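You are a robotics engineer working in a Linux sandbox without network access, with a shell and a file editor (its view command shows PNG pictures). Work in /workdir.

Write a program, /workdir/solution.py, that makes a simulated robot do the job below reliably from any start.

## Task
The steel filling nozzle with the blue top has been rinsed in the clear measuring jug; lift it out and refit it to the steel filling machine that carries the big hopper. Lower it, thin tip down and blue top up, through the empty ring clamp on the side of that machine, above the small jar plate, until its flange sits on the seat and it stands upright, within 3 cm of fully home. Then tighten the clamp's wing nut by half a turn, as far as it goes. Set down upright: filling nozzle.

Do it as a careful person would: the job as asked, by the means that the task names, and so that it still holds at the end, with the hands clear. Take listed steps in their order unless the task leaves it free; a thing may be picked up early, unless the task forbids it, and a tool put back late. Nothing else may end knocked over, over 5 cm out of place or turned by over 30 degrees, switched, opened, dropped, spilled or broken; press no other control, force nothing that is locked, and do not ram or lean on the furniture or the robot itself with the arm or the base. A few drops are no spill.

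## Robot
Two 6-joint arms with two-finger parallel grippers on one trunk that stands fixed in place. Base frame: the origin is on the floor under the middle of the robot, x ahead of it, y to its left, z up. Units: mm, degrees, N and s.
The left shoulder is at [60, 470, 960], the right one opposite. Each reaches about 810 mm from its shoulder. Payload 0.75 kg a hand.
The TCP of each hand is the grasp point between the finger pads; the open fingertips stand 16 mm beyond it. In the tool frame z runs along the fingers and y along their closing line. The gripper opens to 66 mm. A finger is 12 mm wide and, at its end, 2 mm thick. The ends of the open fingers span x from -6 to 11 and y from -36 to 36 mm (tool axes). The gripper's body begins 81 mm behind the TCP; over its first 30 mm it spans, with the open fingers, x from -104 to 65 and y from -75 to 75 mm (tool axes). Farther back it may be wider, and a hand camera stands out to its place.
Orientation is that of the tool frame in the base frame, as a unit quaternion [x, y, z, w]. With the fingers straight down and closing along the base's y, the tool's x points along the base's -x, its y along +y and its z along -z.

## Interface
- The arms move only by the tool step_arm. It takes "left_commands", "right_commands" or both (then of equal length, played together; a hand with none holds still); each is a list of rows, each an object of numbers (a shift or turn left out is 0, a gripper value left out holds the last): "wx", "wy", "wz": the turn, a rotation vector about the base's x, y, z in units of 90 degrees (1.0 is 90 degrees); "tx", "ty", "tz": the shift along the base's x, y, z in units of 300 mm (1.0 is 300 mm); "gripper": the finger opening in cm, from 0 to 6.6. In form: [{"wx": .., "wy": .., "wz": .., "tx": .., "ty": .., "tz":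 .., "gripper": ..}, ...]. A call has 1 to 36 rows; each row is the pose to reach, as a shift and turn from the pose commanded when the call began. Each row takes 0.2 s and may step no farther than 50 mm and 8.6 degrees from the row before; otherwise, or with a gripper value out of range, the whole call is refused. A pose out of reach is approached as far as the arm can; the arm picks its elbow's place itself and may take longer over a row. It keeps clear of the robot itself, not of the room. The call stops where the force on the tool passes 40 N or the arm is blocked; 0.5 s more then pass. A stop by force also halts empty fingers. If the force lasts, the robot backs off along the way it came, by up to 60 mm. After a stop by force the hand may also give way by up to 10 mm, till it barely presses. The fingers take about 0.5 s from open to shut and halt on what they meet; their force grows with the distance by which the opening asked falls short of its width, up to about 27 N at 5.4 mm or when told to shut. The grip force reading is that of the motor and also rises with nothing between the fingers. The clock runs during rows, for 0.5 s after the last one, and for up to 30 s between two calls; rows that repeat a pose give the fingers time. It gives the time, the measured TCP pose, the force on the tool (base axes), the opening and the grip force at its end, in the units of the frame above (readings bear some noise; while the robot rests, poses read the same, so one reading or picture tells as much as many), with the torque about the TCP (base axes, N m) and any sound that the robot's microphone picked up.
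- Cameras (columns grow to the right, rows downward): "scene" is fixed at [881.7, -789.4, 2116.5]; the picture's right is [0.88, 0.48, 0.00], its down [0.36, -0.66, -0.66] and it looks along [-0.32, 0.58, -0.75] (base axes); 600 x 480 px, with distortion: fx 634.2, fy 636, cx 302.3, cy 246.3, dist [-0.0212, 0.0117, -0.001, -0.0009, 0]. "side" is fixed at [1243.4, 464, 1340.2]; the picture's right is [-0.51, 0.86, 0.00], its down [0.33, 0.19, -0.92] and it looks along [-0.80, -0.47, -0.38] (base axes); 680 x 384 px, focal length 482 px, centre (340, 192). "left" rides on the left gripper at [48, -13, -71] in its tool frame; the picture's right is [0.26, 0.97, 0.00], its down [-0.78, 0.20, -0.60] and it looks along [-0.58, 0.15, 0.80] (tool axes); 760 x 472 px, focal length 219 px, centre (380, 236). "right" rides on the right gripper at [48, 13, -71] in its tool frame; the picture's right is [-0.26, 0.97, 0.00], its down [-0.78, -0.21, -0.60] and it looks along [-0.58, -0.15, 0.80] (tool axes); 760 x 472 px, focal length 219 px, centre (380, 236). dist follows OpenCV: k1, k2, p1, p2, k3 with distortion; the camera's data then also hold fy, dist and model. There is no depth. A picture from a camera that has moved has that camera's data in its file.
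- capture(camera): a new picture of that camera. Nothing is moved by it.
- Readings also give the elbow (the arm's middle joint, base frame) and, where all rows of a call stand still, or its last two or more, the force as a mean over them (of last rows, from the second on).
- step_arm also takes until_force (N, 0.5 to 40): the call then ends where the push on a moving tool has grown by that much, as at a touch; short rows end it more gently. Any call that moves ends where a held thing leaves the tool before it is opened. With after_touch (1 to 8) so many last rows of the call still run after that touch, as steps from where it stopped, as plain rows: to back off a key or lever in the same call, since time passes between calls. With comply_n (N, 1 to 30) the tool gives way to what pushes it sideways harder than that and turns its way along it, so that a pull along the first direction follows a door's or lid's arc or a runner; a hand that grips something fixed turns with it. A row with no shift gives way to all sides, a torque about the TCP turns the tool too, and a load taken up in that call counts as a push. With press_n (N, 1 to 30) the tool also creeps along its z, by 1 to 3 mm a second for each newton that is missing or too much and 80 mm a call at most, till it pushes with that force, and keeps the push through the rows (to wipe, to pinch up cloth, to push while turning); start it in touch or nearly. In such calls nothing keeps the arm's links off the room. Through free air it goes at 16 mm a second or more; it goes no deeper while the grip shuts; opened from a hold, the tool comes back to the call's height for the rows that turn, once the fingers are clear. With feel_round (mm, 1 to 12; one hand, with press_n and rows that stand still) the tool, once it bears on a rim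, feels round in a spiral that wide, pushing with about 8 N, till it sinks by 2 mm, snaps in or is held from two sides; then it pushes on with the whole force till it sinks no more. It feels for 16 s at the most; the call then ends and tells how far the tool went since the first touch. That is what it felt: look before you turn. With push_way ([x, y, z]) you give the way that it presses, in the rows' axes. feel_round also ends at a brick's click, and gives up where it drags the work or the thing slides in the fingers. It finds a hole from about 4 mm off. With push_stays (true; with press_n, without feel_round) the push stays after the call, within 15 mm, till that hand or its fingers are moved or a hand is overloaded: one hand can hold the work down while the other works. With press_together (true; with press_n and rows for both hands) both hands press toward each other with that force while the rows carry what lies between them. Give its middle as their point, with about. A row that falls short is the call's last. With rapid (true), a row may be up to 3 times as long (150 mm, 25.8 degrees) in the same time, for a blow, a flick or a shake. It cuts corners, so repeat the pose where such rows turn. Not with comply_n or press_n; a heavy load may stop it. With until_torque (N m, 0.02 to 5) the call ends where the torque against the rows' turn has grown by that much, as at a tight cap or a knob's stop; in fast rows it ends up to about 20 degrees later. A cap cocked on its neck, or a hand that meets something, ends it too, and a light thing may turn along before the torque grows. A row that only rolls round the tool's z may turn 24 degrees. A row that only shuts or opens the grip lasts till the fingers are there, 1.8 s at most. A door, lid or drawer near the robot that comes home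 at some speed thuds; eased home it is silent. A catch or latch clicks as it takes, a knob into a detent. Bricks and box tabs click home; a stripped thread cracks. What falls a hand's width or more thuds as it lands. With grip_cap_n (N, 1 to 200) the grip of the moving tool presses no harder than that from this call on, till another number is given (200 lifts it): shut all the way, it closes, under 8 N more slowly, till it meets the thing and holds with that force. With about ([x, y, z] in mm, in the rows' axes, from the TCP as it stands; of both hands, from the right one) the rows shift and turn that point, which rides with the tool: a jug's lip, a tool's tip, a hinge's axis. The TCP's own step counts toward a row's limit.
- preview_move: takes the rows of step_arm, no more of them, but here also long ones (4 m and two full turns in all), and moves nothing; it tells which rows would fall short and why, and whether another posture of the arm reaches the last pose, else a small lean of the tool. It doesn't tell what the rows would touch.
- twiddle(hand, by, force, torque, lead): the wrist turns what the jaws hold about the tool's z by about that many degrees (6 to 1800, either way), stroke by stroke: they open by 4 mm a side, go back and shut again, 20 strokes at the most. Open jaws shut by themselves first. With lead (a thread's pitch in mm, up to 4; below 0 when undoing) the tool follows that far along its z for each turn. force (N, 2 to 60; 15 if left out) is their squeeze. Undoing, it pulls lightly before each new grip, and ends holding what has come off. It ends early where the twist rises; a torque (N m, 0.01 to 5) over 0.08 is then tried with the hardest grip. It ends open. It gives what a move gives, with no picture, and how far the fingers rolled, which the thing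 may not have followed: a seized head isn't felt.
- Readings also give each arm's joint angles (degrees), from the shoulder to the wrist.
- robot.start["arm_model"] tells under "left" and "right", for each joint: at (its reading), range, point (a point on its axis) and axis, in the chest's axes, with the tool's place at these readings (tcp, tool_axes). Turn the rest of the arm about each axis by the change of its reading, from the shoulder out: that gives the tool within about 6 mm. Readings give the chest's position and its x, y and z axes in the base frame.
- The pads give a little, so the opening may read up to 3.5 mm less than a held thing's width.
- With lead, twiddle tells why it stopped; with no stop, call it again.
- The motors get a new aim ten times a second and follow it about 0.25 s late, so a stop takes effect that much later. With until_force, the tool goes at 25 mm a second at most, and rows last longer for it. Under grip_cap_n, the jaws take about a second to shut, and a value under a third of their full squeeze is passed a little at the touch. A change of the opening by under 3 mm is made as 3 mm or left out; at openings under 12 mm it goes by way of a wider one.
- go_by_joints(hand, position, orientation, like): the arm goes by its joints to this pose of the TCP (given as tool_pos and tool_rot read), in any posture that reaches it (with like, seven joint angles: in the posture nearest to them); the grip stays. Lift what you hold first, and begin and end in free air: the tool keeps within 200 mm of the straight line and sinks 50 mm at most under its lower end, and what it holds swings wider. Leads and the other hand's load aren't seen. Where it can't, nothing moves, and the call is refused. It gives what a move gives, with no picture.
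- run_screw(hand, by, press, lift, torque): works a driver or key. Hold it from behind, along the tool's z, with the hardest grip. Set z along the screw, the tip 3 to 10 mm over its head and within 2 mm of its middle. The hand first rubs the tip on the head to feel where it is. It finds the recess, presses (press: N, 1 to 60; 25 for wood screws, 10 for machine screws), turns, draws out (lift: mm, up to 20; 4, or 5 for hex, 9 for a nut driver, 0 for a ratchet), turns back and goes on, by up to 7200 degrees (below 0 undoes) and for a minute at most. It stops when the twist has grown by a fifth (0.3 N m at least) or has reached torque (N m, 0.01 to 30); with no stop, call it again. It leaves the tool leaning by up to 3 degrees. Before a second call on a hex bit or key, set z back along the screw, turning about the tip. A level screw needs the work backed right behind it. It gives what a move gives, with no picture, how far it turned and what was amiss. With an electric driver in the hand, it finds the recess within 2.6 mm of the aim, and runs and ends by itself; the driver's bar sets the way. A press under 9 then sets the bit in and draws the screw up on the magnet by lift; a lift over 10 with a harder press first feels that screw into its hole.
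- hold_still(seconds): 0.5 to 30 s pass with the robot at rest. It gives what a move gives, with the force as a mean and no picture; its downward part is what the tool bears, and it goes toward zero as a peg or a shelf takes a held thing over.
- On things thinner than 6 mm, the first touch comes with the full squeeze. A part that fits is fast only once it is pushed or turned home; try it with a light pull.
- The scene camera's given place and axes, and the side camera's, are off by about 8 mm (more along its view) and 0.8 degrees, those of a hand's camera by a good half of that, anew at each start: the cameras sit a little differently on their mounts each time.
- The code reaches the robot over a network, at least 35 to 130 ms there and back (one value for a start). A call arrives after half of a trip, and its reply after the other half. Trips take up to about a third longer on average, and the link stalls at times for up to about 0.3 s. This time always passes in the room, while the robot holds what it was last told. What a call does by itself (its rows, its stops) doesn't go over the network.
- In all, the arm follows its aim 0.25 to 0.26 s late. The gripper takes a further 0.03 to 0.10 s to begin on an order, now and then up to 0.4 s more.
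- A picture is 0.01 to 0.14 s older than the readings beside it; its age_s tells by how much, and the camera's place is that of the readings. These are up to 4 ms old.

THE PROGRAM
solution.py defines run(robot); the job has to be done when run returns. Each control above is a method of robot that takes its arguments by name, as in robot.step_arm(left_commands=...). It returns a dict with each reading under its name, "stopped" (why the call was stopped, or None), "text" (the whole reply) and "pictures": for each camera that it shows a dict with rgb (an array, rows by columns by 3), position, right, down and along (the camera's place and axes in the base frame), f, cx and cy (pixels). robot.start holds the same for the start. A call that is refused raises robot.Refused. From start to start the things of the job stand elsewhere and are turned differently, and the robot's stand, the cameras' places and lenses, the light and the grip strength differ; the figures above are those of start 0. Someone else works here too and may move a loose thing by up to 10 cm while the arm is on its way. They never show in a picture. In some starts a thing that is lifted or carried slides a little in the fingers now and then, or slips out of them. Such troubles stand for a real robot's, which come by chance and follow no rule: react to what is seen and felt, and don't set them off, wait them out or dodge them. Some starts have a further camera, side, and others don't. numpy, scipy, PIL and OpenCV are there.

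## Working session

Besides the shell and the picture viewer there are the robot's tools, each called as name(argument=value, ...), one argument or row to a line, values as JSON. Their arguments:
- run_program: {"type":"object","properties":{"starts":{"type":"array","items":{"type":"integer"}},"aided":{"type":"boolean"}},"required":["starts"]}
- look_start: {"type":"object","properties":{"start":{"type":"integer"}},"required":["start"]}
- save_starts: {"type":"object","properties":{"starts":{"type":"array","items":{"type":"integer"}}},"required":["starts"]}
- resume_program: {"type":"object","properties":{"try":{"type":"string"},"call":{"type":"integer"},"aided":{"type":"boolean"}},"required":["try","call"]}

Start 0 reads:
clock: 0.0
left_tool_pos: [293.1, 299.1, 1157.5]
left_tool_rot: [0.0, 1.0, 0.003, -0.003]
left_wrist_force: [0.0, -0.3, 0.2]
left_ft_torque: [-0.02, -0.07, -0.02]
left_gripper_width: 66.0
left_finger_force: 0.1
left_joint angles: [36.3, -10.3, 0.0, 82.5, 0.0, 108.3, 36.2]
left_elbow: [64.1, 466.8, 1265.8]
right_tool_pos: [300.4, -469.7, 1158.2]
right_tool_rot: [0.002, 1.0, 0.001, -0.003]
right_wrist_force: [-0.3, -0.8, -0.3]
right_ft_torque: [0.0, 0.01, 0.02]
right_gripper_width: 66.0
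right_finger_force: 0.0
right_joint angles: [0.0, -19.3, 0.0, 90.8, 0.2, 108.9, 0.2]
right_elbow: [17.0, -470.0, 1263.2]
chest position: [-0.0, 0.1, 959.9]
chest axes: [[1.0, 0.0, 0.0], [0.0, 1.0, 0.0], [0.0, 0.0, 1.0]]
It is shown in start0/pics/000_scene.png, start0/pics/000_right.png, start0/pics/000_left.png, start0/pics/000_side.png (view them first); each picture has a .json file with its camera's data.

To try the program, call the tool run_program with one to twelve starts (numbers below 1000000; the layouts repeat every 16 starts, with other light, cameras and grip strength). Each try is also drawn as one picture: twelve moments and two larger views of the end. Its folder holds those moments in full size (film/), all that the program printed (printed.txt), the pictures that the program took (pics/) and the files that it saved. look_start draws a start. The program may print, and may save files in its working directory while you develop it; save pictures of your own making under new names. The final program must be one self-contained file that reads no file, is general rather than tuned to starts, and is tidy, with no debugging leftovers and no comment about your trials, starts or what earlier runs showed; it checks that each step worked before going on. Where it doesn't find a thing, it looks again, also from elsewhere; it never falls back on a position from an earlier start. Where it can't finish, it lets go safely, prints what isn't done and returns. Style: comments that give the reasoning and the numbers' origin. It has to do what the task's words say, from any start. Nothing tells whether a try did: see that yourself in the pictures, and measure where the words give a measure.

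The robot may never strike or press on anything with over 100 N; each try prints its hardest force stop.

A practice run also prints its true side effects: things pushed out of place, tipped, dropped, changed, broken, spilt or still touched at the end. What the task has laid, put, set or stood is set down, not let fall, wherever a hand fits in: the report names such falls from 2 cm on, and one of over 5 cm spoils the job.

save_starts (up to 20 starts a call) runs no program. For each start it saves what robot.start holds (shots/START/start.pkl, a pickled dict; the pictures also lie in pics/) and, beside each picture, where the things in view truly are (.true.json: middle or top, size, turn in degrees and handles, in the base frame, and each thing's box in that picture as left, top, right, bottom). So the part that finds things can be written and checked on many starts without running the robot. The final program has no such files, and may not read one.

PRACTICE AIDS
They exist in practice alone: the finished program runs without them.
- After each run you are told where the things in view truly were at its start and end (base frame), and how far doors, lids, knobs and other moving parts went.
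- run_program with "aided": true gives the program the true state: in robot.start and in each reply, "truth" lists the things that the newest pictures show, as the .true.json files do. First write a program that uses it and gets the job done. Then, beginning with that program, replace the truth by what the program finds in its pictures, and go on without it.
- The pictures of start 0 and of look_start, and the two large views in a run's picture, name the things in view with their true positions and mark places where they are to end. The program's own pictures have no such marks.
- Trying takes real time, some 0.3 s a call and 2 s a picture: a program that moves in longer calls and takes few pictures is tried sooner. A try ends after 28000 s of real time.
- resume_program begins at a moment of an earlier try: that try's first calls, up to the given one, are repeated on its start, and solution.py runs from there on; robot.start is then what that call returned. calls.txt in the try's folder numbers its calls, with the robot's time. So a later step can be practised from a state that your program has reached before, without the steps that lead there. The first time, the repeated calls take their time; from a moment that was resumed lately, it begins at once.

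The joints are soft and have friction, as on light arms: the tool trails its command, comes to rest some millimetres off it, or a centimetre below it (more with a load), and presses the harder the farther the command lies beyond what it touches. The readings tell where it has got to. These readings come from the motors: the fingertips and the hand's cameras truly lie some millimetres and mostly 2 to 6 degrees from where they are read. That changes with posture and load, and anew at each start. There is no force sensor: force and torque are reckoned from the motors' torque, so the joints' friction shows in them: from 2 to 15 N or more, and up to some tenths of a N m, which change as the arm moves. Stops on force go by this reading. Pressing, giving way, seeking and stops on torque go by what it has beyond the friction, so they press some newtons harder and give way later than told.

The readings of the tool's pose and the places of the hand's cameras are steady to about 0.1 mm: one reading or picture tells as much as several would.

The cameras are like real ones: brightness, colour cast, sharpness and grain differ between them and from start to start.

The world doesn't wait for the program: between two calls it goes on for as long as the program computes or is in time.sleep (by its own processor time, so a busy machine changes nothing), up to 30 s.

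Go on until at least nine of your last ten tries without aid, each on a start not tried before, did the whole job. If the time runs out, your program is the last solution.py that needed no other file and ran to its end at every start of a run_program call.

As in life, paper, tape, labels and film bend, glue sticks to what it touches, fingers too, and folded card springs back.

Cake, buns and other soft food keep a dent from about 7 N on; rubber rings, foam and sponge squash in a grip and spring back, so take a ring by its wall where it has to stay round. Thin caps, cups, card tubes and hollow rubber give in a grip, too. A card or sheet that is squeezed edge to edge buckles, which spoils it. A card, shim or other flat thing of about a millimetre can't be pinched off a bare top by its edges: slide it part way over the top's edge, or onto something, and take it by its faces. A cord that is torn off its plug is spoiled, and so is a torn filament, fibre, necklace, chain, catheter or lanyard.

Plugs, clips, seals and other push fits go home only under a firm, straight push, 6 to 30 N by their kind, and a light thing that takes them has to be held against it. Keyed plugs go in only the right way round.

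```bash
cd /workdir; ls -laR . | head -50; cat start0/pics/*.json; nproc; free -g; python3 -V; pip list 2>/dev/null
```

```text
.:
total 16
drwxr-xr-x  4 agent agent 4096 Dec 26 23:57 .
drwxr-xr-x 22 root  root  4096 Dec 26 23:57 ..
drwxr-xr-x  2 agent agent 4096 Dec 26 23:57 pics
drwxr-xr-x  3 agent agent 4096 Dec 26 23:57 start0

./pics:
total 8
drwxr-xr-x 2 agent agent 4096 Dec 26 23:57 .
drwxr-xr-x 4 agent agent 4096 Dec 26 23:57 ..

./start0:
total 12
drwxr-xr-x 3 agent agent 4096 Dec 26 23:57 .
drwxr-xr-x 4 agent agent 4096 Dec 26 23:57 ..
drwxr-xr-x 2 agent agent 4096 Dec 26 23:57 pics

./start0/pics:
total 1788
drwxr-xr-x 2 agent agent   4096 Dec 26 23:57 .
drwxr-xr-x 3 agent agent   4096 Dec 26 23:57 ..
-rw-r--r-- 1 agent agent    195 Jan  1  1970 000_left.json
-rw-r--r-- 1 agent agent 552861 Jan  1  1970 000_left.png
-rw-r--r-- 1 agent agent    198 Jan  1  1970 000_right.json
-rw-r--r-- 1 agent agent 504009 Jan  1  1970 000_right.png
-rw-r--r-- 1 agent agent    274 Jan  1  1970 000_scene.json
-rw-r--r-- 1 agent agent 379128 Jan  1  1970 000_scene.png
-rw-r--r-- 1 agent agent    197 Jan  1  1970 000_side.json
-rw-r--r-- 1 agent agent 360823 Jan  1  1970 000_side.png
{"position": [246.4, 286.0, 1227.5], "right": [-0.2551, 0.9669, 0.0079], "down": [0.7803, 0.2011, 0.5921], "along": [0.571, 0.1573, -0.8058], "f": 218.9, "cx": 380.0, "cy": 236.0, "age_s": 0.038}{"position": [252.7, -456.7, 1230.3], "right": [0.2593, 0.9659, 0.0019], "down": [0.7783, -0.2101, 0.5918], "along": [0.5719, -0.1519, -0.8061], "f": 218.9, "cx": 380.0, "cy": 236.0, "age_s": 0.036}{"position": [881.7, -789.4, 2116.5], "right": [0.8753, 0.4836, 0.0], "down": [0.3636, -0.6581, -0.6593], "along": [-0.3188, 0.577, -0.7519], "f": 634.2, "cx": 302.3, "cy": 246.3, "fy": 636.0, "dist": [-0.0212, 0.0117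, -0.001, -0.0009, 0], "model": "radial", "age_s": 0.042}{"position": [1243.4, 464.0, 1340.2], "right": [-0.5066, 0.8622, 0.0], "down": [0.3306, 0.1942, -0.9236], "along": [-0.7963, -0.4678, -0.3834], "f": 481.5, "cx": 340.0, "cy": 192.0, "age_s": 0.046}2
               total        used        free      shared  buff/cache   available
Mem:               3           0           3           0           0           3
Swap:              0           0           0
Python 3.13.15
```

View /workdir/start0/pics/000_scene.png

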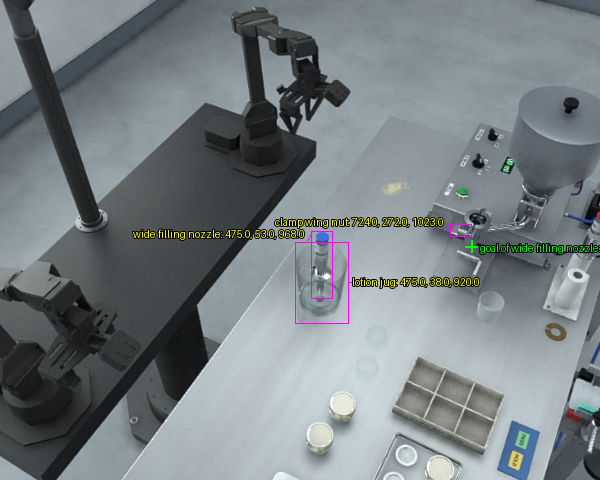

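View /workdir/start0/pics/000_side.png

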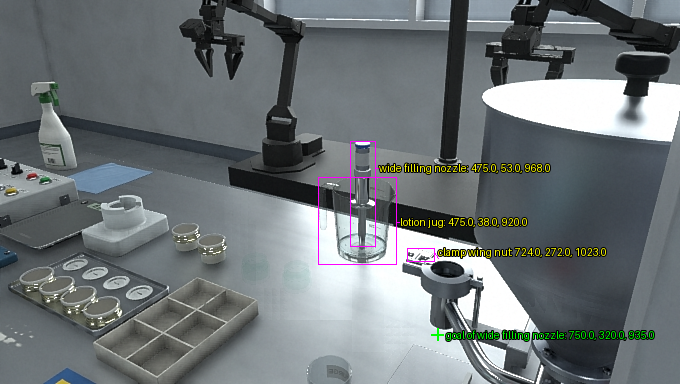

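View /workdir/start0/pics/000_left.png

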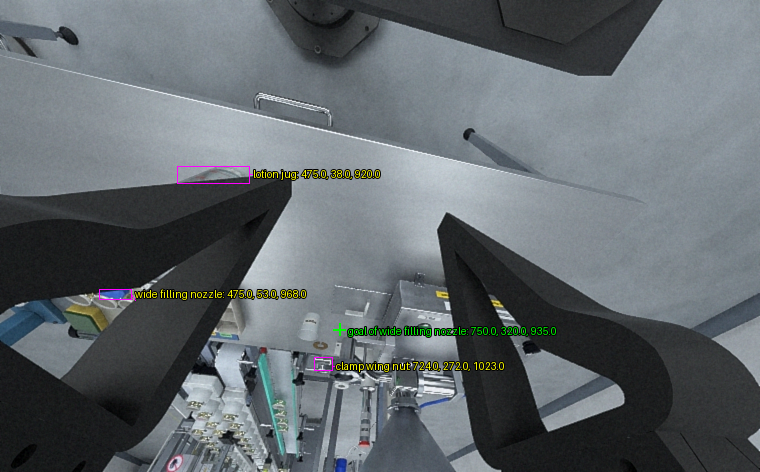

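View /workdir/start0/pics/000_right.png

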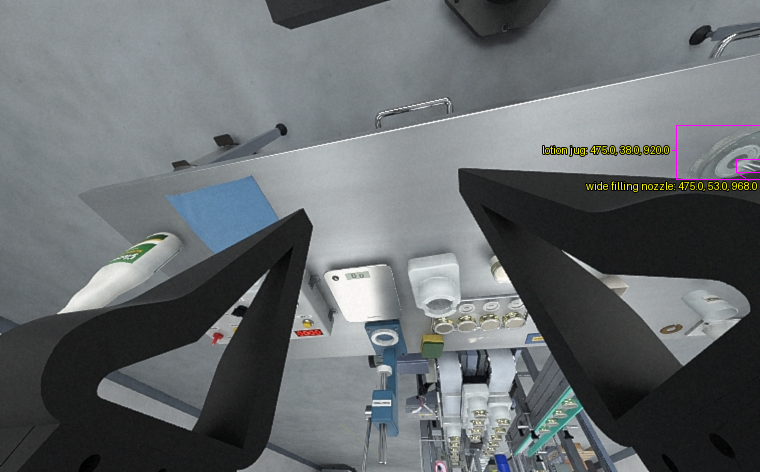

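save_starts(
  starts=[0,1,2,3,4,5,6,7,8,9,10,11,12,13,14,15],
)

```text
shots/0: start.pkl, pics/000_scene.true.json, pics/000_right.true.json, pics/000_left.true.json, pics/000_side.true.json
shots/1: start.pkl, pics/000_scene.true.json, pics/000_right.true.json, pics/000_left.true.json, pics/000_side.true.json
shots/2: start.pkl, pics/000_scene.true.json, pics/000_right.true.json, pics/000_left.true.json, pics/000_side.true.json
shots/3: start.pkl, pics/000_scene.true.json, pics/000_right.true.json, pics/000_left.true.json, pics/000_side.true.json
shots/4: start.pkl, pics/000_scene.true.json, pics/000_right.true.json, pics/000_left.true.json, pics/000_side.true.json
shots/5: start.pkl, pics/000_scene.true.json, pics/000_right.true.json, pics/000_left.true.json, pics/000_side.true.json
shots/6: start.pkl, pics/000_scene.true.json, pics/000_right.true.json, pics/000_left.true.json, pics/000_side.true.json
shots/7: start.pkl, pics/000_scene.true.json, pics/000_right.true.json, pics/000_left.true.json, pics/000_side.true.json
shots/8: start.pkl, pics/000_scene.true.json, pics/000_right.true.json, pics/000_left.true.json, pics/000_side.true.json
shots/9: start.pkl, pics/000_scene.true.json, pics/000_right.true.json, pics/000_left.true.json, pics/000_side.true.json
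shots/10: start.pkl, pics/000_scene.true.json, pics/000_right.true.json, pics/000_left.true.json, pics/000_side.true.json
shots/11: start.pkl, pics/000_scene.true.json, pics/000_right.true.json, pics/000_left.true.json, pics/000_side.true.json
shots/12: start.pkl, pics/000_scene.true.json, pics/000_right.true.json, pics/000_left.true.json, pics/000_side.true.json
shots/13: start.pkl, pics/000_scene.true.json, pics/000_right.true.json, pics/000_left.true.json, pics/000_side.true.json
shots/14: start.pkl, pics/000_scene.true.json, pics/000_right.true.json, pics/000_left.true.json, pics/000_side.true.json
shots/15: start.pkl, pics/000_scene.true.json, pics/000_right.true.json, pics/000_left.true.json, pics/000_side.true.json
```

```bash
cd /workdir; ls -R shots | head -40; cat shots/0/pics/*.true.json; python3 -c "
import numpy, scipy, cv2, PIL; print(numpy.__version__, scipy.__version__, cv2.__version__, PIL.__version__)
import pkgutil; print([m.name for m in pkgutil.iter_modules() if 'site' in str(m.module_finder)])"
```

```text
shots:
0
1
10
11
12
13
14
15
2
3
4
5
6
7
8
9

shots/0:
pics
start.pkl

shots/0/pics:
000_left.json
000_left.png
000_left.true.json
000_right.json
000_right.png
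000_right.true.json
000_scene.json
000_scene.png
000_scene.true.json
000_side.json
000_side.png
000_side.true.json

shots/1:
pics
start.pkl

{"time_s": 0.0, "things": [{"name": "wide filling nozzle", "centre": [475.0, 53.0, 968.0], "size": [50.0, 50.0, 232.0], "yaw": -90.0, "tilt": 0, "foot_top_z": [852.0, 1084.0], "box": [99, 289, 131, 299]}, {"name": "nozzle holder", "top": [750.0, 320.0, 918.0], "size": [20.0, 20.0], "yaw": -90.0}, {"name": "clamp wing nut", "centre": [724.0, 272.0, 1023.0], "handles": [[715.0, 272.0, 1023.0]], "moves": "turns", "axis": [-1.0, 0.0, 0.0], "pivot": [741.0, 272.0, 1023.0], "now": 180.0, "shut_open": [0.0, 180.0], "box": [314, 357, 332, 370]}, {"name": "lotion jug", "centre": [475.0, 38.0, 920.0], "size": [173.0, 120.0, 145.0], "yaw": -90.0, "tilt": 0, "foot_top_z": [848.0, 993.0], "handles": [[475.0, -42.0, 928.0]], "box": [177, 166, 249, 183]}]}{"time_s": 0.0, "things": [{"name": "wide filling nozzle", "centre": [475.0, 53.0, 968.0], "size": [50.0, 50.0, 232.0], "yaw": -90.0, "tilt": 0, "foot_top_z": [852.0, 1084.0], "box": [736, 159, 760, 172]}, {"name": "nozzle holder", "top": [750.0, 320.0, 918.0], "size": [20.0, 20.0], "yaw": -90.0}, {"name": "clamp wing nut", "centre": [724.0, 272.0, 1023.0], "handles": [[715.0, 272.0, 1023.0]], "moves": "turns", "axis": [-1.0, 0.0, 0.0], "pivot": [741.0, 272.0, 1023.0], "now": 180.0, "shut_open": [0.0, 180.0]}, {"name": "lotion jug", "centre": [475.0, 38.0, 920.0], "size": [173.0, 120.0, 145.0], "yaw": -90.0, "tilt": 0, "foot_top_z": [848.0, 993.0], "handles": [[475.0, -42.0, 928.0]], "box": [676, 125, 760, 179]}]}{"time_s": 0.0, "things": [{"name": "wide filling nozzle", "centre": [475.0, 53.0, 968.0], "size": [50.0, 50.0, 232.0], "yaw": -90.0, "tilt": 0, "foot_top_z": [852.0, 1084.0], "box": [311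, 231, 332, 298]}, {"name": "nozzle holder", "top": [750.0, 320.0, 918.0], "size": [20.0, 20.0], "yaw": -90.0}, {"name": "clamp wing nut", "centre": [724.0, 272.0, 1023.0], "handles": [[715.0, 272.0, 1023.0]], "moves": "turns", "axis": [-1.0, 0.0, 0.0], "pivot": [741.0, 272.0, 1023.0], "now": 180.0, "shut_open": [0.0, 180.0], "box": [450, 224, 471, 236]}, {"name": "lotion jug", "centre": [475.0, 38.0, 920.0], "size": [173.0, 120.0, 145.0], "yaw": -90.0, "tilt": 0, "foot_top_z": [848.0, 993.0], "handles": [[475.0, -42.0, 928.0]], "box": [295, 242, 348, 323]}]}{"time_s": 0.0, "things": [{"name": "wide filling nozzle", "centre": [475.0, 53.0, 968.0], "size": [50.0, 50.0, 232.0], "yaw": -90.0, "tilt": 0, "foot_top_z": [852.0, 1084.0], "box": [350, 141, 375, 246]}, {"name": "nozzle holder", "top": [750.0, 320.0, 918.0], "size": [20.0, 20.0], "yaw": -90.0}, {"name": "clamp wing nut", "centre": [724.0, 272.0, 1023.0], "handles": [[715.0, 272.0, 1023.0]], "moves": "turns", "axis": [-1.0, 0.0, 0.0], "pivot": [741.0, 272.0, 1023.0], "now": 180.0, "shut_open": [0.0, 180.0], "box": [407, 248, 434, 261]}, {"name": "lotion jug", "centre": [475.0, 38.0, 920.0], "size": [173.0, 120.0, 145.0], "yaw": -90.0, "tilt": 0, "foot_top_z": [848.0, 993.0], "handles": [[475.0, -42.0, 928.0]], "box": [318, 177, 396, 264]}]}2.3.5 1.16.1 4.12.0 12.3.0
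['OpenGL', 'PIL', 'absl', 'etils', 'fsspec', 'glfw', 'importlib_resources', 'mujoco', 'numpy', 'scipy', 'typing_extensions', 'zipp']
```

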